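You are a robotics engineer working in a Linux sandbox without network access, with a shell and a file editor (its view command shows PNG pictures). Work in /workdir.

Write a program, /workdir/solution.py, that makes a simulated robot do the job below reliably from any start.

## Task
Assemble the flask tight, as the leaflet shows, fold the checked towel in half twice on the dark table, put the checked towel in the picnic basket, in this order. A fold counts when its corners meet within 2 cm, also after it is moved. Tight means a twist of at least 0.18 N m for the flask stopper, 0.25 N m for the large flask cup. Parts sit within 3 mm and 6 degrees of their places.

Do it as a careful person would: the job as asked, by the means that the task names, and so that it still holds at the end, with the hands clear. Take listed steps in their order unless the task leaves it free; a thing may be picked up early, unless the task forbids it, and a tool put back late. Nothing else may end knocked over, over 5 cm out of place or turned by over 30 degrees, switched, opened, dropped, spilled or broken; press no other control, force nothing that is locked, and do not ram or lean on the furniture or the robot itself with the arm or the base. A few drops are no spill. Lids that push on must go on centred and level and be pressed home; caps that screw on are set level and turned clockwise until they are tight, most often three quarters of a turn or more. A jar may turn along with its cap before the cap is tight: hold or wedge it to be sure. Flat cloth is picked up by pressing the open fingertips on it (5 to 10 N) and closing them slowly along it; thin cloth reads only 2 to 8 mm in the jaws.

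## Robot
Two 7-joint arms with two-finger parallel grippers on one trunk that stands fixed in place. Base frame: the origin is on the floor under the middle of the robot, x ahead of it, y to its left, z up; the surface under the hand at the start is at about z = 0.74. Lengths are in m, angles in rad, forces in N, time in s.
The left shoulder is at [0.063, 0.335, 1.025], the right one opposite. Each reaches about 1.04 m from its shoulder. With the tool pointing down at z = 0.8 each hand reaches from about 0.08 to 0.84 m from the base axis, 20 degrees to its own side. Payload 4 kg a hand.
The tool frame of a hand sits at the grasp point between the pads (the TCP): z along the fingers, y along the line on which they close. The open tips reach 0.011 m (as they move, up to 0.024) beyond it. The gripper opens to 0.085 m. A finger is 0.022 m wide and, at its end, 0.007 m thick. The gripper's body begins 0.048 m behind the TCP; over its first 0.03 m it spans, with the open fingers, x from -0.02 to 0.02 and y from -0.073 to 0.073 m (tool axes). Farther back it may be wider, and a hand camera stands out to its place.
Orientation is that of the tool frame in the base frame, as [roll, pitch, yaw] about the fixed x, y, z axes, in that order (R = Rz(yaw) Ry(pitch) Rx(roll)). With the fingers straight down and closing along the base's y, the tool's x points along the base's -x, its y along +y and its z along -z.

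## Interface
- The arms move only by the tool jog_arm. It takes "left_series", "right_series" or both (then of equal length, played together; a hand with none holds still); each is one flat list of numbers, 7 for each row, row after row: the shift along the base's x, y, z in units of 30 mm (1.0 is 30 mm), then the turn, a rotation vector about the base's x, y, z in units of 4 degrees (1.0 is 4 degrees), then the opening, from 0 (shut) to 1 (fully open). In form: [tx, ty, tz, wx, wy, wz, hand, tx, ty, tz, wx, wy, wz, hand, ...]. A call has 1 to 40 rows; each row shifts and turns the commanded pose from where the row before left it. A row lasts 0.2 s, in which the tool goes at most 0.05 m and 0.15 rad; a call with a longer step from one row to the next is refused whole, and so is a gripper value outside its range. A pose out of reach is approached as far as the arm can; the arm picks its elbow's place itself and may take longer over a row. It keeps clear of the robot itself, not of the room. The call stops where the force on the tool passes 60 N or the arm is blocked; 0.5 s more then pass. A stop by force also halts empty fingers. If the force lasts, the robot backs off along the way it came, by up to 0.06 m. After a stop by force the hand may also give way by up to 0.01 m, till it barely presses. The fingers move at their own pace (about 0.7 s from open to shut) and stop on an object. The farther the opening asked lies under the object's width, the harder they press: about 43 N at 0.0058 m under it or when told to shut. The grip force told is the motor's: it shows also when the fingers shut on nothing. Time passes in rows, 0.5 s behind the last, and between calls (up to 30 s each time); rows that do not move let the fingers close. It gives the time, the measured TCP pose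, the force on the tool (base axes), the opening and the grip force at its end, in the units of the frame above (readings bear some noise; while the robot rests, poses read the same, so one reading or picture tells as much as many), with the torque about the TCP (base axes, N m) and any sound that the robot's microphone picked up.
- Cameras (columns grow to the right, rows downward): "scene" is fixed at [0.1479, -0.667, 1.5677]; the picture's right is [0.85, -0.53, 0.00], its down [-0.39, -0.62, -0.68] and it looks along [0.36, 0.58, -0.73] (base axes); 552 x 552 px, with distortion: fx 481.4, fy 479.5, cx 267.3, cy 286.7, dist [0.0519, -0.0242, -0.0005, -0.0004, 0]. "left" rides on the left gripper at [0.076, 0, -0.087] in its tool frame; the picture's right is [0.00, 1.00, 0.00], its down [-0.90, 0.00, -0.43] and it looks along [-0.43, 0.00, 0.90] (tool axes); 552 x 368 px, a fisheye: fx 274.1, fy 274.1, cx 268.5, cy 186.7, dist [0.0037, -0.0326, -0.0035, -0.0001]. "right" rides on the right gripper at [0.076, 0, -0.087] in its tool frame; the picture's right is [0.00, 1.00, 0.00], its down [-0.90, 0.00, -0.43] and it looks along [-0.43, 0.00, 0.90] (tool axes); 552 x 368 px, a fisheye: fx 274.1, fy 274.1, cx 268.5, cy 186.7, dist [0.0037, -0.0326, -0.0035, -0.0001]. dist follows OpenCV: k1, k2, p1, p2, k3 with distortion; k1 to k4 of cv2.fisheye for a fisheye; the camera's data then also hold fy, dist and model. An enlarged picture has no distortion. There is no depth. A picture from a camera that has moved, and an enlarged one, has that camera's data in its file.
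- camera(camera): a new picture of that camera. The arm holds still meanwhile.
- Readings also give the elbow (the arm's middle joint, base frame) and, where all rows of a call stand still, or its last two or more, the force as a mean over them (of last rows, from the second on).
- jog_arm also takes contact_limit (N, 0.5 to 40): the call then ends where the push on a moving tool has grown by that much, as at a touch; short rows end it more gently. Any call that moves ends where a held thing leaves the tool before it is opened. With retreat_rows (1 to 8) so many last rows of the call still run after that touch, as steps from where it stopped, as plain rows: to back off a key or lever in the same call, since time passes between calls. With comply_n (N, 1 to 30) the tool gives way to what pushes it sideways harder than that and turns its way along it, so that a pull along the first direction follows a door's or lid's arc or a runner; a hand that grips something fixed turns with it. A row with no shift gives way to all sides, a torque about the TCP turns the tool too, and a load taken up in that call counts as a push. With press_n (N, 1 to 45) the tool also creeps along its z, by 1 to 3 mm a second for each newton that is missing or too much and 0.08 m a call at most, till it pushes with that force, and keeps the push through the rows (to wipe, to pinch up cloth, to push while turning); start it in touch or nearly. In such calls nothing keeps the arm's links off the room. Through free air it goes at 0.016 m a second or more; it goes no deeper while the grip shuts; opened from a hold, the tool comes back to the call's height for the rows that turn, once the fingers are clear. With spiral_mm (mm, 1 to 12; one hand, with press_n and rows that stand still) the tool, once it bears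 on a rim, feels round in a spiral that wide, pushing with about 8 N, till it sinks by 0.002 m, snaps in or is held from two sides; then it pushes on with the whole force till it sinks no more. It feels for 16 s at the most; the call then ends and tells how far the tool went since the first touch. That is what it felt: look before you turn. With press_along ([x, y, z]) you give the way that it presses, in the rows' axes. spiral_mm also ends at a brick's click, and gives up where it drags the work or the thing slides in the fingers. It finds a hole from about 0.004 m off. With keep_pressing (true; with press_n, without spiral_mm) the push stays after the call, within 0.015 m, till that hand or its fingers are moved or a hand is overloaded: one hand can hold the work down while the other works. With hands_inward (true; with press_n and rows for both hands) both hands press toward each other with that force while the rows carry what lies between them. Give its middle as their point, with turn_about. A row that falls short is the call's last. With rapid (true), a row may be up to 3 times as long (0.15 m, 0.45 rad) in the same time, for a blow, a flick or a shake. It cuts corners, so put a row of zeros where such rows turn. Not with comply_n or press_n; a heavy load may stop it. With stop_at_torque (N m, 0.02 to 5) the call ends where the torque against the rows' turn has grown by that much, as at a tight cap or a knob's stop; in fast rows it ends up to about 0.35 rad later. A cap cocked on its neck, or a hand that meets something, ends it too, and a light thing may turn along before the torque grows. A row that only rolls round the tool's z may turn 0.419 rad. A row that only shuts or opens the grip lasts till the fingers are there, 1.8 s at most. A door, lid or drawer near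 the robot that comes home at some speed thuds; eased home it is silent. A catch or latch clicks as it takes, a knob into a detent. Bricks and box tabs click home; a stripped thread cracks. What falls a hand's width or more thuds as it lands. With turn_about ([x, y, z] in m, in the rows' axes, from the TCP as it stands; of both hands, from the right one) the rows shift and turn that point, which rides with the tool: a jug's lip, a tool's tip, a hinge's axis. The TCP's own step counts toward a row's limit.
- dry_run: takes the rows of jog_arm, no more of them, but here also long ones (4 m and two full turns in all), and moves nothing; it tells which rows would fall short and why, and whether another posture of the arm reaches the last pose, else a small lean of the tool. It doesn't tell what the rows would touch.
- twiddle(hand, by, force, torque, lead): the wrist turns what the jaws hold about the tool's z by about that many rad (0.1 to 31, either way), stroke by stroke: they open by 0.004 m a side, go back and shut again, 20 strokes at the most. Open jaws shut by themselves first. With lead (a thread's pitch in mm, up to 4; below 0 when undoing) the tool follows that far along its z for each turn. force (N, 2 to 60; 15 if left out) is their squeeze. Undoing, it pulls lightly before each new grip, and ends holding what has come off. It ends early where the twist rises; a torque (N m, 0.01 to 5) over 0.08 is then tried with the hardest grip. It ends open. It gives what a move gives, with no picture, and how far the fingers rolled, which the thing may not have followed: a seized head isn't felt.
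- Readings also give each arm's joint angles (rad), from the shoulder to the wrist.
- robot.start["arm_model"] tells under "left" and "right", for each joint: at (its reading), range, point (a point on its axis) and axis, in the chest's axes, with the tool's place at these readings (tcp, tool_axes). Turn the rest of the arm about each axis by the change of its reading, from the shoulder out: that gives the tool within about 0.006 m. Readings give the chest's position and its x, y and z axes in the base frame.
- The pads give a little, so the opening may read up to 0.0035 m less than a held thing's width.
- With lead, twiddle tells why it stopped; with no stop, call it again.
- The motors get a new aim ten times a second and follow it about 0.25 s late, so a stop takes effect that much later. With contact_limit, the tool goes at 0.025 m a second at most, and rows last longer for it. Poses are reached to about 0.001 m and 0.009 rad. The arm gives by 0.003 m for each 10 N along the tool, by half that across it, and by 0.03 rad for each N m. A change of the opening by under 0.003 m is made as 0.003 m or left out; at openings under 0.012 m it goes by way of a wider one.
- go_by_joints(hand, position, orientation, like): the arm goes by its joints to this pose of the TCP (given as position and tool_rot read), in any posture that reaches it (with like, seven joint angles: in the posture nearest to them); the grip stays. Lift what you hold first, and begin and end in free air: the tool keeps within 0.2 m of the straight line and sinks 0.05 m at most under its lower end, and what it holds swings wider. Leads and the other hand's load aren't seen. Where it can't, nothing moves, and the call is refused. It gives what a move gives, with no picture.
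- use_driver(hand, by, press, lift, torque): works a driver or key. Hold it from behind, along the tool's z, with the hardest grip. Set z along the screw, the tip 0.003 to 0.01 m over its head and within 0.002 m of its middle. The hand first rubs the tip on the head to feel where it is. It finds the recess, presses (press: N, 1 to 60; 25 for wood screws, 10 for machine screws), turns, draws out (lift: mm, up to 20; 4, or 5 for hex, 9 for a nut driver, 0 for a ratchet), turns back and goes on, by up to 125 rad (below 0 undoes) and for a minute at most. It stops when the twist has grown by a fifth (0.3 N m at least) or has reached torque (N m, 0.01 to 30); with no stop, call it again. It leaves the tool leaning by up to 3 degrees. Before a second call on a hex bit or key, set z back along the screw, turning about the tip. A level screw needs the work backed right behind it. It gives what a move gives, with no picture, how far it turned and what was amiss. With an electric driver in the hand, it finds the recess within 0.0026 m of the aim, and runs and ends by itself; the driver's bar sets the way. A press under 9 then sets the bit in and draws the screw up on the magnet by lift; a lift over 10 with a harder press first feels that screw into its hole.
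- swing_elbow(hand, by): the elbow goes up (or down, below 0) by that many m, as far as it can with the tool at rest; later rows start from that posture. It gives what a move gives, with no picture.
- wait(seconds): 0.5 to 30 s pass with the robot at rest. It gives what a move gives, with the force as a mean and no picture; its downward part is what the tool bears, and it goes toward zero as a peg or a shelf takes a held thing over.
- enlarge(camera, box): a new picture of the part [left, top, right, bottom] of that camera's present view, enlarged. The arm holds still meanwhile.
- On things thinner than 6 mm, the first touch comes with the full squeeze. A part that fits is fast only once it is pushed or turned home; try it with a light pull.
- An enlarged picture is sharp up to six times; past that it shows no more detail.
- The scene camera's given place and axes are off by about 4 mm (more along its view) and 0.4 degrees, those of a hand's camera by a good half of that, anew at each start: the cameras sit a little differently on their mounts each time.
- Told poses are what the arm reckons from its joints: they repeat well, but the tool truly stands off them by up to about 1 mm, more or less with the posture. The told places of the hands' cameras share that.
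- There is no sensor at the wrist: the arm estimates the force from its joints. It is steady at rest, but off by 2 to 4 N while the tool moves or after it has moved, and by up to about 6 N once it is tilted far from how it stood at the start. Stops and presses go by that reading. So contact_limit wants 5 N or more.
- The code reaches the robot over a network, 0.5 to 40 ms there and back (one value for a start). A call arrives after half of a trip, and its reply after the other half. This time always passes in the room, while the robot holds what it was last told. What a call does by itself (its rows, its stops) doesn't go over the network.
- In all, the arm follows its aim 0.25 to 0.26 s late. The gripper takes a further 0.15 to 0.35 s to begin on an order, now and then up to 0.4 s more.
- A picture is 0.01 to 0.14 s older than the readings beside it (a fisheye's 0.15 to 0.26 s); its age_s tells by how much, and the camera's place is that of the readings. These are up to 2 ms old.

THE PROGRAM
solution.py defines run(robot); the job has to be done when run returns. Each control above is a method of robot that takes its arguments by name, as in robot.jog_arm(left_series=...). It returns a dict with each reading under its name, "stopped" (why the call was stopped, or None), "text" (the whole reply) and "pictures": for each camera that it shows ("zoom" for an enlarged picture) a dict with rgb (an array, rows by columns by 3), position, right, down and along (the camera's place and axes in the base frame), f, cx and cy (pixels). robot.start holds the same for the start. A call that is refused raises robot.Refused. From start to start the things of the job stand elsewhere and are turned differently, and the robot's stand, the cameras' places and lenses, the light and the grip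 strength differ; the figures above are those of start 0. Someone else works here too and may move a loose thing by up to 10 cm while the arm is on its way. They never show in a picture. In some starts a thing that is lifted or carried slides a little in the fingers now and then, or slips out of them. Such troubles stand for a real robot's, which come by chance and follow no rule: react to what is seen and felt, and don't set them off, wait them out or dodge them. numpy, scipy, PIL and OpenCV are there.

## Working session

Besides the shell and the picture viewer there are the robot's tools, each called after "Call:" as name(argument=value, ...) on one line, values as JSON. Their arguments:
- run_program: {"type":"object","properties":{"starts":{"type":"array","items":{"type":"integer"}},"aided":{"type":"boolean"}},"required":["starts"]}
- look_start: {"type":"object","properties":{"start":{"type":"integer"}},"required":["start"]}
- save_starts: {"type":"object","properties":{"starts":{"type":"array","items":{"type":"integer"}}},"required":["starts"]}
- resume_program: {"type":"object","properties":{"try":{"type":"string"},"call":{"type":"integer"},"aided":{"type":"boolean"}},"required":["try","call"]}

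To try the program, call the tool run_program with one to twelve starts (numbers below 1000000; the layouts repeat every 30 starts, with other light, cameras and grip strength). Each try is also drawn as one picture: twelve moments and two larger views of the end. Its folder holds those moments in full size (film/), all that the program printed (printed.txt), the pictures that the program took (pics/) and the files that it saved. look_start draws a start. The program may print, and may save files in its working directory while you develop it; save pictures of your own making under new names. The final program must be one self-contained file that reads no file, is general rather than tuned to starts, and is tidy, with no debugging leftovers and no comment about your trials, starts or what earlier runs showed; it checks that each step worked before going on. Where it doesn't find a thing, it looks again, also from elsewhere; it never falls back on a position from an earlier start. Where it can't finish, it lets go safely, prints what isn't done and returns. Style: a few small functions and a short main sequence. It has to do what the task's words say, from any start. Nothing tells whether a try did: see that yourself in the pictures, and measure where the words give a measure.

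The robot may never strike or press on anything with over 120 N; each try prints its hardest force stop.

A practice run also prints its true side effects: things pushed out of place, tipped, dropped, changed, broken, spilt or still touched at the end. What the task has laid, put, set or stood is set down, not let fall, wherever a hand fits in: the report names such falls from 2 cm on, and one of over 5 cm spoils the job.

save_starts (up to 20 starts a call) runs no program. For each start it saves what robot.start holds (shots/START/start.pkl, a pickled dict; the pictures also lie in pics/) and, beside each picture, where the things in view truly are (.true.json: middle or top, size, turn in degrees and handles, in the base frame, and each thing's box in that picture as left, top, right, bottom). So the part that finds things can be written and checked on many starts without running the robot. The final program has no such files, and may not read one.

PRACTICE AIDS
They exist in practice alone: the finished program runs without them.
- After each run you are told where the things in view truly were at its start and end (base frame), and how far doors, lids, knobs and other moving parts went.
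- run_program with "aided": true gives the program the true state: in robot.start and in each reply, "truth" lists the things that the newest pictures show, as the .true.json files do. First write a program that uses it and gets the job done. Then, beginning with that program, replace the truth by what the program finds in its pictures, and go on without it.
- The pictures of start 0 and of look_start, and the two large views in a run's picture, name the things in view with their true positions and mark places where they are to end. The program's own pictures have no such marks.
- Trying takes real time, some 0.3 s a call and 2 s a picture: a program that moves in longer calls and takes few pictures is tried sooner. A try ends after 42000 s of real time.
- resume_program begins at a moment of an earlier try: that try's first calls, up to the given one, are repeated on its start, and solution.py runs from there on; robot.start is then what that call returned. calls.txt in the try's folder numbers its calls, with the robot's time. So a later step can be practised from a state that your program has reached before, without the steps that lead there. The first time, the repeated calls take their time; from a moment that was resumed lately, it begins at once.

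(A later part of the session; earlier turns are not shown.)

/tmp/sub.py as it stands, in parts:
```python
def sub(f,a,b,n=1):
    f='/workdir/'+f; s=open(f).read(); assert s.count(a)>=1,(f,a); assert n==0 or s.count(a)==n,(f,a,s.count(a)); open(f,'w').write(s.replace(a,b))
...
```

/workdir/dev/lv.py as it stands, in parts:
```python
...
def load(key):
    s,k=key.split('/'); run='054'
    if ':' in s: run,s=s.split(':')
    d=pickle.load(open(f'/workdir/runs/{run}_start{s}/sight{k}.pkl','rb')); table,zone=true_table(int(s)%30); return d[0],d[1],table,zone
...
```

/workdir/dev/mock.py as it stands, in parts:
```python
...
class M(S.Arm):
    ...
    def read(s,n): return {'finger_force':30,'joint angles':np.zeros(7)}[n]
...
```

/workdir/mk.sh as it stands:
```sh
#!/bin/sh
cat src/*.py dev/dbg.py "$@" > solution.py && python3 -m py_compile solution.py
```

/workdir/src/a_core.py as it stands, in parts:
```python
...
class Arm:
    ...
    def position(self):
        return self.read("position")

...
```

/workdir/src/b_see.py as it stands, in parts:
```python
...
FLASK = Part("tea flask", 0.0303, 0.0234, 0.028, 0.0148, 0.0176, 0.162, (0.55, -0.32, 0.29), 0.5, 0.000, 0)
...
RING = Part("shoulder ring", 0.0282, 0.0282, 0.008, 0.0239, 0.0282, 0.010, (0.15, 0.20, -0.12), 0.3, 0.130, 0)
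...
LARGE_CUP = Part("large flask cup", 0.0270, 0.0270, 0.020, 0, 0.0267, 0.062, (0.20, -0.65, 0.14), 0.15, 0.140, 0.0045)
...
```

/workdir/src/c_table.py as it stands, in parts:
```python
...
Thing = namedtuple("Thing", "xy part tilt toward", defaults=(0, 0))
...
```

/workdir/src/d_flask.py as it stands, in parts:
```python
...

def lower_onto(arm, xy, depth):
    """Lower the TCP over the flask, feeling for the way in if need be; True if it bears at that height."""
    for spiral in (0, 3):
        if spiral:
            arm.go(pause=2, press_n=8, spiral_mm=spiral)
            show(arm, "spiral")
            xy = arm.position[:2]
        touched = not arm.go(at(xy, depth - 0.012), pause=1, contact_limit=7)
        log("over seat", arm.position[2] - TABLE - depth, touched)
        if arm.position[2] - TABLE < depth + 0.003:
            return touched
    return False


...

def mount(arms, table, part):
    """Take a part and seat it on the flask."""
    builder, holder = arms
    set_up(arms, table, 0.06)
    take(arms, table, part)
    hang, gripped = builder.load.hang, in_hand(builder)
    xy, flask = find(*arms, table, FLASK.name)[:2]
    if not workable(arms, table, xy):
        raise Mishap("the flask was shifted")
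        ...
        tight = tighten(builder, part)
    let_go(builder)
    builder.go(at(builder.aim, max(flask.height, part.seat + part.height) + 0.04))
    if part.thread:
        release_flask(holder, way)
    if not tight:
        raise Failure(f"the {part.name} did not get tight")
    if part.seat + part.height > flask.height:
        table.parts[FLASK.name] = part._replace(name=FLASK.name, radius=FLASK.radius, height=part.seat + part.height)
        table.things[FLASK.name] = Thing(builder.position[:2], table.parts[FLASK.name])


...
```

```bash
cd /workdir && sed -n 60,135p src/b_see.py; sed -n 1,231p src/c_table.py
```

```text
        self.shape = self.xy.shape[:2]

    def level(self, height):
        return np.dstack([self.xy, np.full(self.shape, TABLE + height)])

    def places(self, cells):
        """Where these cells lie, given in OpenCV's order."""
        return self.low + cells.reshape(-1, 2)[:, ::-1] * self.pitch

    def lookup(self, values, xy):
        index = np.moveaxis((np.asarray(xy)[..., :2] - self.low) / self.pitch, -1, 0)
        return ndimage.map_coordinates(values, index.reshape(2, -1), order=1, mode="nearest").reshape(index.shape[1:])


def hull(mask):
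    """The filled convex hull of a mask."""
    filled = np.zeros(mask.shape, np.uint8)
    if mask.any():
        cv2.fillConvexPoly(filled, cv2.convexHull(cv2.findNonZero(mask.astype(np.uint8))), 1)
    return filled > 0


def blobs(mask):
    """The connected pieces of a mask, largest first."""
    labels, count = ndimage.label(mask)
    sizes = np.bincount(labels.ravel())[1:]
    return [labels == index + 1 for index in np.argsort(-sizes)[:20]] if count else []


def morph(mask, operation, radius):
    return cv2.morphologyEx(mask.astype(np.uint8), operation, disc(radius)) > 0


def peaks(grid, score, least, count):
    """The places of the highest separate peaks of a score."""
    cells = np.argwhere((score == ndimage.maximum_filter(score, round(0.04 / grid.pitch))) & (score > least))
    cells = sorted(map(tuple, cells), key=lambda cell: -score[cell])[:count]
    V["scores"] = [score[cell] for cell in cells]
    return [grid.xy[cell] for cell in cells]


# ---------------------------------------------------------------- the flask's parts

# Sizes in m. radius: of the outline; waist: where the pads take it, so far (hold) under its top;
# hole, rim: radii of the top face; tone: that face's colour, as tones() gives it; clear: the least contrast of its rims;
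# seat: height of the part's foot in the finished flask; thread: how far it screws down to that.
Part = namedtuple("Part", "name radius waist hold hole rim height tone clear seat thread")
FLASK = Part("tea flask", 0.0303, 0.0234, 0.028, 0.0148, 0.0176, 0.162, (0.55, -0.32, 0.29), 0.5, 0.000, 0)
SLEEVE = Part("cork sleeve", 0.0303, 0.0303, 0.008, 0.0273, 0.0303, 0.060, (0.25, -0.04, -0.05), 0.25, 0.030, 0)
BAND = Part("grip band", 0.0303, 0.0303, 0.010, 0.0273, 0.0303, 0.018, (0.42, -0.08, -0.65), 0.3, 0.090, 0)
RING = Part("shoulder ring", 0.0282, 0.0282, 0.008, 0.0239, 0.0282, 0.010, (0.15, 0.20, -0.12), 0.3, 0.130, 0)
INFUSER = Part("leaf infuser", 0.0173, 0.0173, 0.005, 0.0109, 0.0173, 0.050, (0.70, -0.31, 0.31), 0.45, 0.120, 0)
SEAL = Part("stopper seal", 0.0174, 0.0174, 0.007, 0.0079, 0.0174, 0.012, (-0.30, 0.65, 0.23), 0.4, 0.167, 0)
STOPPER = Part("flask stopper", 0.0174, 0.0174, 0.011, 0, 0.0172, 0.023, (-0.15, -0.28, 0.29), 0.4, 0.170, 0.006)
SMALL_CUP = Part("small flask cup", 0.0222, 0.0222, 0.020, 0, 0.0219, 0.048, (0.95, -0.32, 0.28), 0.7, 0.150, 0)
LARGE_CUP = Part("large flask cup", 0.0270, 0.0270, 0.020, 0, 0.0267, 0.062, (0.20, -0.65, 0.14), 0.15, 0.140, 0.0045)
PARTS = (SLEEVE, BAND, RING, INFUSER, SEAL, STOPPER, SMALL_CUP, LARGE_CUP)
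TWISTS = {STOPPER.name: 0.3, LARGE_CUP.name: 0.4}       # N m; well over what counts as tight
LEAD = 0.003                                # pitch of both threads
TONE_WEIGHTS = np.array([0.4, 1.5, 1.0], np.float32)

# A part that has fallen over. hue: the redness and blueness of its side; light: the range of its lightness;
# profile: (radius, height) from the foot up; grip: the (radius, height) where it is taken;
# tilts: the angles from upright at which it may have come to rest.
Shape = namedtuple("Shape", "hue light profile grip tilts")
LYING, UPSIDE_DOWN = np.pi / 2, np.pi
SHAPES = {
    FLASK.name: Shape((-0.6, 0.06), (-3, 3), ((0.0295, 0), (0.0295, 0.03), (0.026, 0.03), (0.026, 0.13)),
                      (0.0267, 0.085), (LYING,)),
    SLEEVE.name: Shape((-0.02, -0.15), (-0.8, 3), ((0.0303, 0), (0.0303, 0.06)), (0.0303, 0.03), (LYING,)),
    BAND.name: Shape((-0.06, -0.7), (-0.8, 3), ((0.0303, 0), (0.0303, 0.018)), (0.0303, 0.009), (LYING,)),
    RING.name: Shape((0.22, -0.18), (-0.8, 3), ((0.0282, 0), (0.0282, 0.01)), (0.0282, 0.005), (LYING,)),
    INFUSER.name: Shape((-0.27, 0.23), (-3, 3), ((0.014, 0), (0.014, 0.042), (0.0173, 0.042), (0.0173, 0.05)),
                        (0.0173, 0.044), (LYING - 0.1, UPSIDE_DOWN)),
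    SEAL.name: Shape((0.6, 0.2), (-3, 0.3), ((0.0095, 0), (0.0095, 0.005), (0.0174, 0.005), (0.0174, 0.012)),
                     (0.0174, 0.007), (LYING, UPSIDE_DOWN)),


# ---------------------------------------------------------------- the table

# tilt: from upright, or None if that is not known; toward: the bearing to which a tilted thing's top points
Thing = namedtuple("Thing", "xy part tilt toward", defaults=(0, 0))
BASKET = (0.29, 0.205, 0.055)               # its length, width and height


def thing_axis(thing):
    """A thing's part, its place, and its axis as seen from above."""
    return thing.part, thing.xy, np.sin(thing.tilt or 0) * heading(thing.toward)


def front_edge(views, about, ys):
    """Where the table's near edge runs, given roughly that and the ys of its bare cells."""
    grid = Grid((about - 0.03, np.percentile(ys, 20)), (about + 0.03, np.percentile(ys, 80)), 0.002)
    woodiness = np.median(blend(views, grid.level(0)) @ [1, 3, 0], 1)
    return grid.xy[np.argmax(np.gradient(ndimage.gaussian_filter1d(woodiness, 1))), 0, 0]


class Table:
    """What stands where: the top's edges, leaflets, low clutter, and loose things as upright cylinders."""

    def __init__(self, views):
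        self.grid = grid = Grid((0.1, -1.1), (1.05, 0.95), 0.005)
        points, x = grid.level(0), grid.xy[..., 0]
        seen = np.array([in_view(view, points) for view in views])
        light, red, blue = np.moveaxis([tones(sample(view, points), wood_colour(view)) for view in views], -1, 0)
        wood = seen & (np.abs(light + 0.05) < 0.45) & (np.abs(red + 0.04) < 0.11) & (np.abs(blue - 0.04) < 0.12)
        grey = seen & (red < -0.17) & (blue > 0.12)
        self.bare = morph(wood.sum(0) > 0.25 * seen.sum(0), cv2.MORPH_OPEN, 1)
        top = blobs(morph(self.bare, cv2.MORPH_OPEN, 3))[0]
        self.front, self.back = front_edge(views, np.percentile(x[top], 0.2), grid.xy[top][:, 1]), np.percentile(x[top], 99.8)
        self.top = hull(blobs(morph(self.bare, cv2.MORPH_OPEN, 1))[0])
        paper = (grey.sum(0) > 0.5 * seen.sum(0)) & ~self.bare & (x > self.front) & (x < self.back - 0.01)
        self.tall, self.walls, self.basket = np.zeros(grid.shape, bool), np.zeros(grid.shape, bool), None
        for sheet in blobs(morph(morph(paper, cv2.MORPH_CLOSE, 1), cv2.MORPH_OPEN, 3)):
            if sheet.sum() > 150 and x[sheet].max() > self.back - 0.1 and x[sheet].min() > self.front + 0.15:
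                self.tall |= hull(sheet)
        self.to_tall, self.things = self.distances(self.tall), {}
        self.parts = {part.name: part for part in (FLASK, *PARTS)}
        edges = blend(views, Grid(grid.low, grid.xy[-1, -1] + 0.001, grid.pitch / 2).level(0.005), edginess)[::2, ::2, 0]
        busy = (edges > np.median(edges[top]) + 0.9) & (x > self.front + 0.015) & (x < self.back - 0.025)
        self.set_clutter(morph(ndimage.binary_fill_holes(busy), cv2.MORPH_ERODE, 1))

    def distances(self, mask):
        return ndimage.distance_transform_edt(~mask) * self.grid.pitch

    def set_clutter(self, mask):
        self.clutter, self.to_clutter = mask, self.distances(mask | self.tall)

    def set_basket(self, basket):
        """Note where the basket stands; its walls count as clutter."""
        others, self.basket = self.clutter & ~self.walls, basket
        self.walls = self.in_basket(self.grid.xy) & ~self.in_basket(self.grid.xy, 0.012)
        self.set_clutter(others | self.walls)

    def in_basket(self, xy, inset=0.0):
        centre, angle = self.basket
        offsets = (xy - centre) @ np.transpose([heading(angle), heading(angle + np.pi / 2)])
        return np.all(np.abs(offsets) < np.divide(BASKET[:2], 2) - inset, -1)

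    def wipe(self, xy, radius):
        """Strike a loose thing's own traces from the clutter."""
        away = length(self.grid.xy - xy)
        labels, _ = ndimage.label(self.clutter)
        for label in set(labels[away < radius]) - {0}:
            trace = labels == label
            self.set_clutter(self.clutter & ~(trace if away[trace].max() < radius + 0.06 else away < radius + 0.025))

    def holds(self, xy):
        """Whether a thing could stand at these places."""
        return ((self.grid.lookup(1.0 * self.top, xy) > 0.5) & (xy[..., 0] > self.front + 0.01) & (xy[..., 0] < self.back - 0.01)
                & (self.grid.lookup(self.to_tall, xy) > 0.01))

    def apart(self, xy, but=()):
        """How far these places lie from the nearest loose thing's middle."""
        return np.min([np.ones(np.shape(xy)[:-1])] + [length(xy - thing.xy) for name, thing in self.things.items()
                                                      if name not in but], 0)

    def room(self, centres, radii, but=(), slack=0):
        """The least gap between these balls and everything that stands on the table, give or take the slack."""
        xy, height = centres[..., :2], centres[..., 2] - TABLE
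        foot = xy - np.multiply.outer(height.clip(0, 0.29), [0.24, 0])        # leaflets lean back
        sides = [(self.grid.lookup(self.to_tall, foot), 0.29), (self.back + 0.03 - xy[..., 0], 9),
                 (self.grid.lookup(self.to_clutter, xy) - slack, 0.075)]
        for part, middle, axis in (thing_axis(thing) for name, thing in self.things.items() if name not in but):
            along = np.clip((xy - middle) @ axis, -part.height / 2, part.height / 2)
            sides.append((length(xy - middle - np.multiply.outer(along, axis)) - part.radius - slack,
                          max(part.height * (1 - length(axis)), 2 * part.radius * length(axis))))
        gaps = [np.hypot(np.maximum(across, 0), np.maximum(height - top, 0)) for across, top in sides]
        return (np.min(gaps, 0) - radii).min(-1)

    def spots(self, name, near, apart):
        """Free places for a loose thing, best first: so far from the others, and near this place."""
        xy = self.grid.xy[::3, ::3].reshape(-1, 2)
        xy = xy[(xy[:, 0] > self.front + 0.07) & (xy[:, 0] < self.back - 0.05) & self.holds(xy - [0, 0.1])
                & (self.grid.lookup(self.to_clutter, xy) > 0.055)]
        gap = self.apart(xy, [name])
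        order = np.argsort(0.1 * length(xy - near) - np.minimum(gap, apart))
        return xy[order][gap[order] > 0.07]


def hand_balls(position, attitude, width, load=None):
    """Balls that cover the hand and its load."""
    pad = width / 2
    paired = [(0, pad + 0.004, 0.008, 0.012), (0, pad + 0.012, -0.018, 0.015), (0, 0.052, -0.058, 0.022),
              (0.076, 0.02, -0.1, 0.03)]
    balls = paired + [(x, -y, z, radius) for x, y, z, radius in paired]
    balls = np.array(balls + [(0, 0, -z, 0.045) for z in (0.1, 0.15, 0.2, 0.25, 0.31)])
    centres, radii = position + balls[:, :3] @ tool_axes(attitude).T, balls[:, 3]
    if load:
        radius = load.part.radius
        centres, radii = np.vstack([centres, position - UP * (load.hang - radius / 2)]), np.append(radii, radius)
    return centres, radii


def hand_room(table, poses, width, load=None, but=(), slack=0):
    return min(table.room(*hand_balls(*pose, width, load), but, slack) for pose in poses)


def draw_in(arm, position, attitude):
    """The place nearest to this one, at its height, that the arm reaches in this attitude."""
    outward = np.append(heading(bearing(position - 0.31 * tool_axes(attitude)[:, 2] - arm.shoulder)), 0)
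    for shift in sorted(np.arange(-0.3, 0.15, 0.01), key=abs):
        if arm.reaches(position + shift * outward, attitude, 0.008):
            return position + shift * outward
    return position


def travel(arm, table, position, attitude, pause=0):
    """Go up, across and down to a pose, clear of everything on the way; a load is kept as low as that allows."""
    def clear_height(place, held):
        def merit(height):
            pose = draw_in(arm, at(place, height), held), held
            return min(hand_room(table, [pose], arm.width, arm.load, slack=0.025 if arm.load else 0.1), 0.02)

        return max(np.arange(floor, max(floor + 0.01, 0.5), 0.02), key=lambda height: merit(height) - 0.001 * height)

    ends = arm.aim[2] - TABLE, position[2] - TABLE
    floor = max(min(ends), 0.025 + arm.load.hang) if arm.load else max(ends)
    across = [(arm.aim, arm.attitude)] + arm.line([*position[:2], arm.aim[2]], attitude, 0.035)
    heights = ndimage.maximum_filter1d([clear_height(*pose) for pose in across], 3 if arm.load else 999)
    route = [(draw_in(arm, at(place, height), held), held) for (place, held), height in zip(across, heights)]
    poses = []
    for pose in route + [(position, attitude)]:
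        poses += arm.line(*pose, step=0.036 if arm.load else 0.045, start=poses[-1] if poses else None)
    if not play({arm: poses + poses[-1:] * pause}):
        raise Mishap(f"the {arm.side} arm was stopped on its way")


def best_attitude(arm, table, poses_of, width, pitches=(0,), but=(), yaws=np.arange(-3.6, 3.6, 0.15)):
    """(room, attitude) in which the arm reaches all positions of poses_of(attitude) with the most room."""
    choices = []
    for pitch in pitches:
        for yaw in yaws:
            attitude = np.array([yaw, pitch, 0])
            poses = [(position, attitude) for position in poses_of(attitude)]
            if all(arm.reaches(*pose) for pose in poses):
                room = hand_room(table, poses, width, but=but)
                twist = abs(yaw - bearing(poses[0][0] - arm.shoulder))
                choices.append((min(room, 0.025) - 0.002 * twist - 0.03 * abs(pitch), room, attitude))
    return max(choices, key=lambda choice: choice[0])[1:] if choices else (-1, None)


def rest_pose(arm):
    return np.array([0.42, 1.45 * arm.shoulder[1], 1.12]), np.array([0, 0.1, 0])


def elbow_astray(arm):
    return abs(arm.read("joint angles")[2]) > 0.3


def rest(arm, table):
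    """Park the arm high up on its own side, with its elbow up."""
    if length(arm.aim - rest_pose(arm)[0]) > 0.001:
        travel(arm, table, *rest_pose(arm))
    if elbow_astray(arm):
        arm.swing(*rest_pose(arm))


def rest_both(arms, table):
    for arm in arms:
        rest(arm, table)


def get_ready(arms):
    """Bring both arms from any start to their resting places."""
    play({arm: arm.line([0.42, arm.aim[1], 1.15]) for arm in arms})
    for arm in arms:
        arm.swing(*rest_pose(arm))


def survey(arms):
    """Hand pictures of the whole table, in three rows."""
    views = []
    for x, pitch, order in [(0.64, 0.5, 1), (0.5, 0.35, -1), (0.43, -0.15, 1)]:
        for sideways in [(0.6, -0.2), (0.4, -0.4), (0.2, -0.6), (0.0, -0.75)][::order]:
            paths = {arm: arm.line([x, y, 1.08], (0, pitch, 0)) for arm, y in zip(arms, sideways)}
            play({arm: poses + poses[-1:] * 3 for arm, poses in paths.items()})
            views += [arm.picture() for arm in arms]
    for index, arm in enumerate(arms):
        arm.wood = np.median([wood_colour(view) for view in views[index::2]], 0)
    return views


def find_basket(views):
    """The middle of the wicker basket and the bearing of its long side, or None."""
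    grid = Grid((0.15, -1.15), (0.95, 0.15), 0.003)
    yellow = -blend(views, grid.level(BASKET[2]))[..., 1:].sum(-1)
    pieces = blobs(morph(cv2.GaussianBlur(yellow, (0, 0), 1.5) > 0.12, cv2.MORPH_OPEN, 8))
    if not pieces:
        return None

    def walls(pose, outset):
        ahead, left = heading(pose[2]), heading(pose[2] + np.pi / 2)
        corners = [pose[:2] + a * (BASKET[0] / 2 + outset) * ahead + b * (BASKET[1] / 2 + outset) * left
                   for a, b in ((1, 1), (1, -1), (-1, -1), (-1, 1), (1, 1))]
        return grid.lookup(yellow, np.linspace(corners[:-1], corners[1:], 40)[3:-3]).mean(0)

    def contrast(pose):
        return walls(pose, -0.005) - walls(pose, 0.005)

    box = grid.places(cv2.boxPoints(cv2.minAreaRect(cv2.findNonZero(pieces[0].astype(np.uint8)))))
    long = max(box[1] - box[0], box[2] - box[1], key=length)
    rough = np.append(box.mean(0), bearing(long * np.sign(long[0])))
    pose = optimize.minimize(lambda pose: -contrast(pose).sum(), rough, method="Nelder-Mead", options={
        "initial_simplex": rough + np.vstack([np.zeros(3), np.diag([0.005, 0.005, 0.03])])}).x
    log("basket", rough, pose, contrast(pose))
    return (pose[:2], pose[2]) if np.sort(contrast(pose))[1] > 0.05 else None
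```

```bash
cd /workdir && ls runs | tail -14; for s in 72 89 69; do echo == $s; grep -v "SIGHT\|widths" runs/078_start$s/log.txt | cut -c1-190 | sed -n 1,400p | grep -n "over seat\|MISHAP\|FAILED\|mounted\|spiral" | head -40; done
```

```text
076_start89
077_start61
078_start60
078_start61
078_start65
078_start69
078_start70
078_start72
078_start77
078_start79
078_start81
078_start82
078_start87
078_start89
== 72
23:over seat -0.0011 True
24:mounted cork sleeve 135.6
28:MISHAP the left arm was stopped on its way
40:over seat 0.0001 True
41:mounted grip band 195.4
46:over seat 0.0 True
47:mounted shoulder ring 224.0
52:over seat -0.0002 True
53:mounted leaf infuser 257.7
58:over seat -0.0008 True
59:mounted stopper seal 287.9
63:MISHAP the left arm was stopped on its way
76:MISHAP the fingers met something beside the flask stopper
84:FAILED the tea flask is nowhere to be seen
== 89
24:over seat -0.0011 True
25:mounted cork sleeve 148.2
33:over seat -0.0002 True
34:mounted grip band 227.7
38:MISHAP the left arm was stopped on its way
50:over seat -0.0071 True
51:mounted shoulder ring 292.5
56:over seat 0.0003 True
57:mounted leaf infuser 326.6
62:over seat 0.0012 True
63:mounted stopper seal 361.0
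68:over seat 0.0055 True
69:  spiral l t 409.4 [0.4441 0.2899 0.956 ] [-0.11  0.01  0.01] F [0.2, 2.0, 8.9] T [-0.2, -0.42, 0.02] op 0.0343 33.5
71:over seat 0.0049 True
72:MISHAP the flask stopper did not go on
80:over seat 0.0032 True
81:  spiral l t 468.3 [0.4446 0.2877 0.9541] [-0.13  0.01  0.  ] F [1.4, 1.0, 6.6] T [-0.24, -0.6, -0.09] op 0.0343 33.6
83:over seat 0.0031 True
84:MISHAP the flask stopper did not go on
88:MISHAP the left arm was stopped on its way
96:MISHAP the left arm was stopped on its way
104:MISHAP the left arm was stopped on its way
112:MISHAP the left arm was stopped on its way
119:FAILED mount kept going wrong
== 69
31:FAILED the tea flask is nowhere to be seen
```

```bash
cd /workdir && sed -n 25,30p runs/078_start72/log.txt | cut -c1-260; echo ...; sed -n 59,84p runs/078_start72/log.txt | cut -c1-230; echo; sed -n 35,72p runs/078_start89/log.txt | cut -c1-230; grep -h "over seat" runs/07[58]_start*/log.txt | awk '{print $3}' | sort -n | tr '\n' ' '
```

```text
measure grip band 0.018 [-0.0016 -0.0013] c 0.9982 u 0.3786 r 0 true (array([0.4, 3.7]), 0)
  picked grip band l t 148.1 [0.6666 0.3964 0.7661] [0.15 0.   0.  ] F [0.6, -1.2, 0.8] T [0.07, 0.15, -0.08] op 0.0611 38.5
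   !! 151.0 ['stopped in row 6 (left hand): the held thing left the tool; the commanded pose is now the measured one']
MISHAP the left arm was stopped on its way
  mishap l t 151.0 [0.5919 0.4224 0.8311] [ 0.25 -0.01 -0.  ] F [1.0, -0.5, 0.9] T [-0.19, 0.09, -0.18] op 0.0425 1.3
      > stopped in row 6 (left hand): the held thing left the tool; the commanded pose is now the measured one
...
mounted stopper seal 287.9
measure flask stopper 0.023 [-0.0018 -0.0018] c 0.6747 u 0.2102 r 0.0456 true (array([0.2, 4.2]), 0)
  picked flask stopper l t 298.4 [0.5166 0.3822 0.7738] [0.15 0.   0.  ] F [0.5, 1.1, 0.0] T [-0.19, -0.02, -0.08] op 0.0347 38.3
   !! 302.2 ['stopped in row 12 (left hand): the held thing left the tool; the commanded pose is now the measured one']
MISHAP the left arm was stopped on its way
  mishap l t 302.2 [0.3715 0.4777 0.9789] [ 0.46  0.   -0.  ] F [0.8, -1.6, 0.9] T [0.08, 0.06, -0.01] op 0.0236 0.2
      > heard: thud
      > stopped in row 12 (left hand): the held thing left the tool; the commanded pose is now the measured one
  mishap r t 302.2 [ 0.4196 -0.4786  1.12  ] [0.  0.1 0. ] F [-0.9, 0.6, 0.6] T [-0.01, -0.15, 0.0] op 0.0853 0.0
      > heard: thud
      > stopped in row 12 (left hand): the held thing left the tool; the commanded pose is now the measured one
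examine flask stopper 0.5466 [0.3373 0.5019] 3.1416 0 [(np.float32(0.41), 0.6), (np.float32(0.44), 1.6), (np.float32(0.55), 3.1)] None
measure flask stopper 0.023 [-0.0016  0.0027] c 0.2924 u 0.1714 r 0.7103 true None
measure tea flask 0.179 [-0.0018  0.0038] c 1.3224 u 0.2489 r 0.0203 true None
  picked tea flask l t 328.5 [0.3711 0.5632 0.935 ] [0.6 0.  0. ] F [0.6, -0.1, 1.0] T [-0.19, 0.03, -0.16] op 0.0341 38.5
examine flask stopper 0.6916 [0.339  0.5033] 3.1416 0 [(np.float32(0.45), 0.6), (np.float32(0.45), 1.6), (np.float32(0.69), 3.1)] None
measure flask stopper 0.023 [-0.0009  0.0036] c 0.236 u 0.2165 r 0.538 true None
MISHAP the fingers met something beside the flask stopper
  mishap l t 350.4 [0.3477 0.5059 0.812 ] [ 1.23  0.08 -0.02] F [-0.1, -0.9, 6.9] T [0.33, -0.12, -0.06] op 0.0567 0.0
      > stopped in row 1 (left hand): the force on the tool changed by as much as was asked; the commanded pose now lies on the row's line, as far along as the tool got
  mishap r t 350.4 [ 0.4196 -0.4788  1.1198] [0.  0.1 0. ] F [-1.3, -0.5, 0.4] T [0.19, -0.18, 0.06] op 0.0853 0.0
      > stopped in row 1 (left hand): the force on the tool changed by as much as was asked; the commanded pose now lies on the row's line, as far along as the tool got
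measure tea flask 0.179 [0.0042 0.003 ] c 0.0824 u 1.0712 r 0.0457 true None
examine tea flask 0.1414 [0.4376 0.0704] 1.5708 3.9951 [(np.float32(0.14), 1.6)] None
measure tea flask 0.179 [0.0045 0.0082] c 0.0565 u 1.9616 r 0.0611 true None
FAILED the tea flask is nowhere to be seen

measure shoulder ring 0.01 [ 0.0005 -0.0015] c 0.9028 u 0.5157 r 0 true (array([-1.5,  0.5]), 0)
  picked shoulder ring l t 240.5 [0.5729 0.209  0.7613] [-0.3  0.   0. ] F [-0.4, 1.5, 1.0] T [-0.15, -0.06, -0.07] op 0.0562 33.8
   !! 243.3 ['stopped in row 5 (left hand): the held thing left the tool; the commanded pose is now the measured one']
MISHAP the left arm was stopped on its way
  mishap l t 243.3 [0.5545 0.2175 0.8954] [-0.28 -0.   -0.01] F [-0.3, 1.5, 0.3] T [-0.04, -0.09, 0.08] op 0.0004 0.1
      > stopped in row 5 (left hand): the held thing left the tool; the commanded pose is now the measured one
  mishap r t 243.3 [ 0.4208 -0.4795  1.1201] [0.  0.1 0. ] F [0.3, -0.3, 0.4] T [0.07, 0.02, -0.06] op 0.0772 0.0
      > stopped in row 5 (left hand): the held thing left the tool; the commanded pose is now the measured one
examine shoulder ring 0.1728 [0.5954 0.2188] 1.5708 0.611 [(np.float32(0.17), 1.6)] {'centre': [0.575, 0.211, 0.745], 'yaw': -6.0, 'tilt': 0, 'foot_top_z': [0.74, 0.75]}
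measure shoulder ring 0.01 [-0.0031  0.0081] c 0.0361 u 0.4896 r 0 true (array([17.9, 11.1]), 0)
examine shoulder ring 0.1759 [0.5812 0.2308] 1.5708 0.7856 [(np.float32(0.18), 1.6)] {'centre': [0.575, 0.211, 0.745], 'yaw': -6.0, 'tilt': 0, 'foot_top_z': [0.74, 0.75]}
measure shoulder ring 0.01 [-0.0007 -0.003 ] c 0.9525 u 0.4663 r 0 true (array([-1.7,  0. ]), 0)
  picked shoulder ring l t 274.8 [0.575  0.2092 0.7607] [-0.3  0.   0. ] F [-1.4, 1.0, -1.4] T [-0.15, -0.39, -0.17] op 0.0562 33.4
measure tea flask 0.162 [-0.0011  0.0022] c 2.0239 u 0.1679 r 0 true (array([-0.9,  2.4]), 0)
slip [0. 0.]
over seat -0.0071 True
mounted shoulder ring 292.5
measure leaf infuser 0.05 [ 0.0024 -0.0007] c 1.4348 u 0.1368 r 0.0268 true (array([0.4, 2.3]), 0)
  picked leaf infuser l t 308.3 [0.4803 0.1014 0.8084] [-0.45  0.    0.  ] F [-1.3, 1.1, -1.8] T [-0.07, -0.32, -0.16] op 0.0347 33.4
measure tea flask 0.162 [-0.001  0.002] c 1.9895 u 0.152 r 0 true (array([-1. ,  2.2]), 0)
slip [0. 0.]
over seat 0.0003 True
mounted leaf infuser 326.6
measure stopper seal 0.012 [-0.0006  0.0021] c 0.9694 u 0.2079 r 0.0232 true (array([0.4, 2.1]), 0)
  picked stopper seal l t 343.9 [ 0.4879 -0.1786  0.7681] [-0.9  0.   0. ] F [0.9, 2.0, -0.9] T [-0.25, 0.1, -0.18] op 0.0347 34.0
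measure tea flask 0.17 [-0.0001  0.0015] c 1.4331 u 0.1177 r 0.033 true (array([-0.7,  1.7]), 0)
slip [ 0.3 -0.3]
over seat 0.0012 True
mounted stopper seal 361.0
measure flask stopper 0.023 [ 0.0008 -0.0004] c 0.7115 u 0.2006 r 0.0147 true (array([-0.2,  1.6]), 0)
  picked flask stopper l t 379.8 [0.6526 0.1428 0.7751] [-1.2  0.   0. ] F [-0.7, 1.1, 1.1] T [-0.07, -0.23, -0.1] op 0.0343 34.1
measure tea flask 0.179 [-0.0007  0.0018] c 1.6517 u 0.0999 r 0.0113 true (array([-0.3,  1.2]), 0)
slip [0.6 0. ]
over seat 0.0055 True
  spiral l t 409.4 [0.4441 0.2899 0.956 ] [-0.11  0.01  0.01] F [0.2, 2.0, 8.9] T [-0.2, -0.42, 0.02] op 0.0343 33.5
      > the left tool went since the first touch: [-0.0013, -0.0018, -0.0001]
over seat 0.0049 True
MISHAP the flask stopper did not go on
-0.0073 -0.0071 -0.0045 -0.0037 -0.0035 -0.0029 -0.0022 -0.0021 -0.0019 -0.0019 -0.0019 -0.0018 -0.0018 -0.0018 -0.0018 -0.0017 -0.0017 -0.0017 -0.0016 -0.0016 -0.0016 -0.0015 -0.0015 -0.0015 -0.0015 -0.0015 -0.0015 -0.0014 -0.0013 -0.0013 -0.0013 -0.0013 -0.0012 -0.0012 -0.0012 -0.0011 -0.0011 -0.0011 -0.0011 -0.0011 -0.0011 -0.001 -0.001 -0.0009 -0.0009 -0.0009 -0.0009 -0.0009 -0.0009 -0.0009 -0.0008 -0.0008 -0.0008 -0.0008 -0.0008 -0.0007 -0.0007 -0.0007 -0.0007 -0.0007 -0.0006 -0.0006 -0.0006 -0.0006 -0.0006 -0.0005 -0.0005 -0.0005 -0.0005 -0.0004 -0.0004 -0.0004 -0.0004 -0.0004 -0.0004 -0.0004 -0.0003 -0.0003 -0.0003 -0.0003 -0.0003 -0.0002 -0.0002 -0.0002 -0.0002 -0.0002 -0.0002 -0.0002 -0.0002 -0.0002 -0.0002 -0.0002 -0.0002 -0.0002 -0.0002 -0.0001 -0.0001 -0.0001 -0.0001 -0.0001 -0.0 -0.0 -0.0 0.0 0.0 0.0 0.0001 0.0001 0.0001 0.0001 0.0001 0.0001 0.0001 0.0001 0.0001 0.0002 0.0002 0.0002 0.0002 0.0002 0.0002 0.0002 0.0003 0.0003 0.0003 0.0003 0.0003 0.0003 0.0003 0.0003 0.0003 0.0003 0.0003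 0.0003 0.0004 0.0004 0.0004 0.0004 0.0005 0.0005 0.0005 0.0005 0.0005 0.0006 0.0006 0.0006 0.0007 0.0008 0.0008 0.0009 0.0009 0.0009 0.0009 0.0011 0.0012 0.0012 0.0012 0.0013 0.0013 0.0016 0.0016 0.0025 0.0031 0.0032 0.0049 0.0055 
```

```bash
cd /workdir && cat dev/sub.py && python3 - <<'EOF'
exec(open('/workdir/dev/sub.py').read())
sub('src/b_see.py','(0.55, -0.32, 0.29), 0.5, 0.000, 0)','(0.55, -0.32, 0.29), 0.27, 0.000, 0)')
sub('src/d_flask.py','''def lower_onto(arm, xy, depth):
    """Lower the TCP over the flask, feeling for the way in if need be; True if it bears at that height."""
    for spiral in (0, 3):
''','''def lower_onto(arm, xy, depth):
    """Lower the TCP over the flask, feeling for the way in if need be; True if it bears at that height.
    A thread may take hold somewhat higher."""
    for spiral, slack in ((0, 0.003), (3, 0.007 if arm.load.part.thread else 0.003)):
''')
sub('src/d_flask.py','< depth + 0.003:','< depth + slack:')
sub('src/d_flask.py','''        table.parts[FLASK.name] = part._replace(name=FLASK.name, radius=FLASK.radius, height=part.seat + part.height)
        table.things[FLASK.name] = Thing(builder.position[:2], table.parts[FLASK.name])
''','''        table.parts[FLASK.name] = topped_with(part)
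        table.things[FLASK.name] = Thing(builder.position[:2], table.parts[FLASK.name])
''')
sub('src/d_flask.py','''def mount(arms, table, part):''','''def topped_with(part):
    """The flask with this part on top; till the large cup is on, it is still taken by its own shoulder."""
    height = part.seat + part.height
    topped = part._replace(name=FLASK.name, radius=FLASK.radius, height=height)
    return topped if part is LARGE_CUP else topped._replace(waist=FLASK.waist, hold=height - RING.seat - RING.height - 0.002)


def mount(arms, table, part):''')
EOF
sed -n 135,236p src/b_see.py; grep -n "" runs/078_start89/calls.txt | sed -n 1,3p; grep -n " 40[0-9]\.\| 39[5-9]\." runs/078_start89/calls.txt | cut -c1-120 | head -20
```

```text
def sub(f,a,b,n=1):
    f='/workdir/'+f; s=open(f).read(); assert s.count(a)>=1,(f,a); assert n==0 or s.count(a)==n,(f,a,s.count(a)); open(f,'w').write(s.replace(a,b))
def between(f,a,b,new):
    f='/workdir/'+f; s=open(f).read(); i=s.index(a); j=s.index(b,i+1) if b else len(s); open(f,'w').write(s[:i]+new+s[j:])
                     (0.0174, 0.007), (LYING, UPSIDE_DOWN)),
    STOPPER.name: Shape((-0.25, 0.24), (-3, -0.1), ((0.007, 0), (0.007, 0.007), (0.0174, 0.007), (0.0174, 0.023)),
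                        (0.0174, 0.015), (0.6, LYING, UPSIDE_DOWN)),
    SMALL_CUP.name: Shape((-0.27, 0.22), (-0.3, 3), ((0.0222, 0), (0.0222, 0.048)), (0.0222, 0.024), (LYING, UPSIDE_DOWN)),
    LARGE_CUP.name: Shape((-0.6, 0.06), (-3, 3), ((0.027, 0), (0.027, 0.062)), (0.027, 0.031), (LYING, UPSIDE_DOWN))}


def rims_of(part):
    return [radius for radius in (part.hole, part.rim) if radius]


def stray(image, part):
    """How far these tones lie from that of the part's top."""
    return length((image - np.float32(part.tone)) * TONE_WEIGHTS)


def likeness(part, image, pitch):
    """For each cell of a level view in tones, how much it looks like the middle of the part's top."""
    def mean(values, inner, outer):
        return cv2.filter2D(values, -1, annulus(inner, outer, pitch))

    radius = 0.022 if part is FLASK else part.rim
    inner = part.hole + 0.0007 if part.hole else -1
    face = mean(image, inner, radius - 0.0007)
    contrast = [length(face - mean(image, radius + 0.002, radius + 0.006))]
    if part.hole:
        contrast.append(length(face - mean(image, part.hole - 0.005, part.hole - 0.001)))
    contrast = np.minimum(np.mean(contrast, 0), 2 * np.min(contrast, 0)).clip(0, 0.6 if part.hole else 0.3)
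    return contrast - 2 * mean(stray(image, part), inner, radius - 0.0007)


def candidates(part, views, on_table):
    """The likeliest places of an upright part in these hand pictures, best first."""
    grid = Grid((0.2, -0.8), (0.95, 0.85), 0.002)
    total, weight = np.zeros(grid.shape), np.zeros(grid.shape)
    points = grid.level(part.height)
    for view in views:
        row, column = ((view["position"][:2] - grid.low) / grid.pitch).astype(int)
        window = np.s_[max(row - 140, 0):row + 140, max(column - 130, 0):max(column + 130, 1)]
        seen = cv2.erode(in_view(view, points[window]).astype(np.uint8), disc(int(part.radius / grid.pitch)),
                         borderValue=0)
        rays = view["position"] - points[window]
        share = seen * (rays[..., 2] / length(rays)) ** 6
        total[window] += share * likeness(part, tones(sample(view, points[window]), wood_colour(view)), grid.pitch)
        weight[window] += share
    return peaks(grid, np.where((weight > 0.05) & on_table(grid.xy), total / (weight + 1e-9), -9), -0.6, 3)


def hue_share(image, shape):
    """From 0 for the table to 1 where these tones are those of the part's side."""
    ratio = (image[..., 1] + 1j * image[..., 2]) / complex(*shape.hue)
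    lit = (shape.light[0] < image[..., 0]) & (image[..., 0] < shape.light[1])
    return np.float32(lit * np.clip(2.2 * (ratio.real - 0.48), 0, 1) * np.clip(3 - 4.5 * np.abs(np.angle(ratio)), 0, 1))


def extent(part):
    """How far a part reaches from its middle."""
    return np.hypot(part.radius, part.height / 2)


def fallen_candidates(part, views, on_table):
    """The likeliest places of a part that may lie any way up, best first."""
    grid, blur = Grid((0.2, -0.8), (0.95, 0.85), 0.003), extent(part) / 0.006
    share = hue_share(blend(views, grid.level(part.radius)), SHAPES[part.name])
    score = ndimage.gaussian_filter(share, blur) - ndimage.gaussian_filter(share, 2 * blur)
    return peaks(grid, score * on_table(grid.xy), 0.06, 3)


def grip_height(shape, tilt):
    """How high above the table a part's grip lies when it rests at this tilt."""
    return max(radius * np.sin(tilt) - (height - shape.grip[1]) * np.cos(tilt) for radius, height in shape.profile)


def silhouette(lens, grid, shape, grip, tilt, toward):
    """The cells of the table that a part hides from the lens, with its grip at this point and tilted that way."""
    axes = Rotation.from_euler("ZY", [toward, tilt]).as_matrix()
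    rays = np.array([grip + (radius * SPOKES + (height - shape.grip[1]) * UP) @ axes.T - lens
                     for radius, height in shape.profile])
    circles = ((lens + rays * (TABLE - lens[2]) / rays[..., 2:])[..., 1::-1] - grid.low[::-1]) / grid.pitch
    mask = np.zeros(grid.shape, np.uint8)
    for pair in zip(circles, circles[1:]):
        cv2.fillConvexPoly(mask, cv2.convexHull(np.int32(16 * np.vstack(pair))), 1, shift=4)
    return mask > 0


def fit_silhouette(camera, wood, part, xy):
    """(merit, xy of the grip, tilt, toward) for the resting pose near xy that best explains a close-up."""
    shape, lens, play_cells = SHAPES[part.name], camera["position"], max(30, int(700 * extent(part)))
    grid = Grid(xy - 1.3 * extent(part) - 0.035, xy + 1.3 * extent(part) + 0.035, 0.0007)
    share = hue_share(tones(sample(camera, grid.level(0), cv2.blur(camera["rgb"], (3, 3))), wood), shape)
    fits = []
    for tilt in shape.tilts:
        height = grip_height(shape, tilt)
        for toward in [0] if tilt == UPSIDE_DOWN else np.arange(0, 2 * np.pi, 0.0025 / extent(part)):
            grip = xy + (shape.grip[1] - shape.profile[-1][1] / 2) * np.sin(tilt) * heading(toward)
            mask = silhouette(lens, grid, shape, at(grip, height), tilt, toward)[(slice(play_cells, -play_cells),) * 2]
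            inner, outer = mask & ~morph(mask, cv2.MORPH_ERODE, 4), morph(mask, cv2.MORPH_DILATE, 4) & ~mask
            response = cv2.matchTemplate(share, np.float32(inner / inner.sum() - outer / outer.sum()), cv2.TM_CCORR)
            shift = (np.array(cv2.minMaxLoc(response)[3][::-1]) - play_cells) * grid.pitch
            fits.append((response.max(), grip + shift * (1 - height / (lens[2] - TABLE)), tilt, toward))
    V["fits"] = [(round(max(f[0] for f in fits if f[2] == t), 2), round(t, 1)) for t in shape.tilts]
    return max(fits, key=lambda fit: fit[0])
1:1 0.0 s camera
2:2 0.1 s camera
3:3 0.1 s camera
264:264 409.4 s jog_arm
```

```bash
cd /workdir && cp solution.py dev/solution_078.py && cat > dev/x32.py <<'EOF'

def run(robot):
    robot.wait(seconds=0.5)
EOF
./mk.sh dev/layouts.py dev/cloth.py dev/x32.py
```

```text
(no output)
```

Call:
resume_program(try="078_start89", call=1)

```text
start 89: the program ran to its end; ended at 1 s after 1 calls; force stops 0; side effects: none; picture: runs/079_start89/film.png
truly, at the start (base frame, m): tea flask middle [0.539, -0.053, 0.821], turned -166.0 degrees; cork sleeve middle [0.582, 0.069, 0.77], turned -106.0 degrees; grip band middle [0.282, 0.222, 0.749], turned 81.0 degrees; shoulder ring middle [0.572, 0.21, 0.745], turned -8.0 degrees; leaf infuser middle [0.48, 0.101, 0.765], turned 62.0 degrees; stopper seal middle [0.489, -0.178, 0.746], turned 41.0 degrees; small flask cup middle [0.339, -0.15, 0.764], turned 10.0 degrees; flask stopper middle [0.653, 0.144, 0.751], turned -77.0 degrees; large flask cup middle [0.403, 0.09, 0.771], turned 106.0 degrees; checked towel middle [0.39, -0.349, 0.763], its own corners [[0.41, -0.282, 0.741], [0.461, -0.457, 0.741], [0.375, -0.369, 0.815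], [0.358, -0.236, 0.741]], 26% lying open; dark table top [0.48, 0.21, 0.74], turned -90.0 degrees; picnic basket top [0.426, -0.602, 0.745], turned -90.0 degrees; flask leaflet middle [0.664, -0.315, 0.883], turned -90.0 degrees; picnic basket middle [0.426, -0.602, 0.767], turned -90.0 degrees
truly, at the end (base frame, m): tea flask middle [0.539, -0.053, 0.821], turned -166.0 degrees; cork sleeve middle [0.582, 0.069, 0.77], turned -106.0 degrees; grip band middle [0.282, 0.222, 0.749], turned 81.0 degrees; shoulder ring middle [0.572, 0.21, 0.745], turned -8.0 degrees; leaf infuser middle [0.48, 0.101, 0.765], turned 62.0 degrees; stopper seal middle [0.489, -0.178, 0.746], turned 41.0 degrees; small flask cup middle [0.339, -0.15, 0.764], turned 10.0 degrees; flask stopper middle [0.653, 0.144, 0.751], turned -77.0 degrees; large flask cup middle [0.403, 0.09, 0.771], turned 106.0 degrees; checked towel middle [0.39, -0.349, 0.763], its own corners [[0.41, -0.282, 0.741], [0.461, -0.457, 0.741], [0.375, -0.369, 0.815], [0.358, -0.236, 0.741]], 26% lying open; dark table top [0.48, 0.21, 0.74], turned -90.0 degrees; picnic basket top [0.426, -0.602, 0.745], turned -90.0 degrees; flask leaflet middle [0.664, -0.315, 0.883], turned -90.0 degrees; picnic basket middle [0.426, -0.602, 0.767], turned -90.0 degrees
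```

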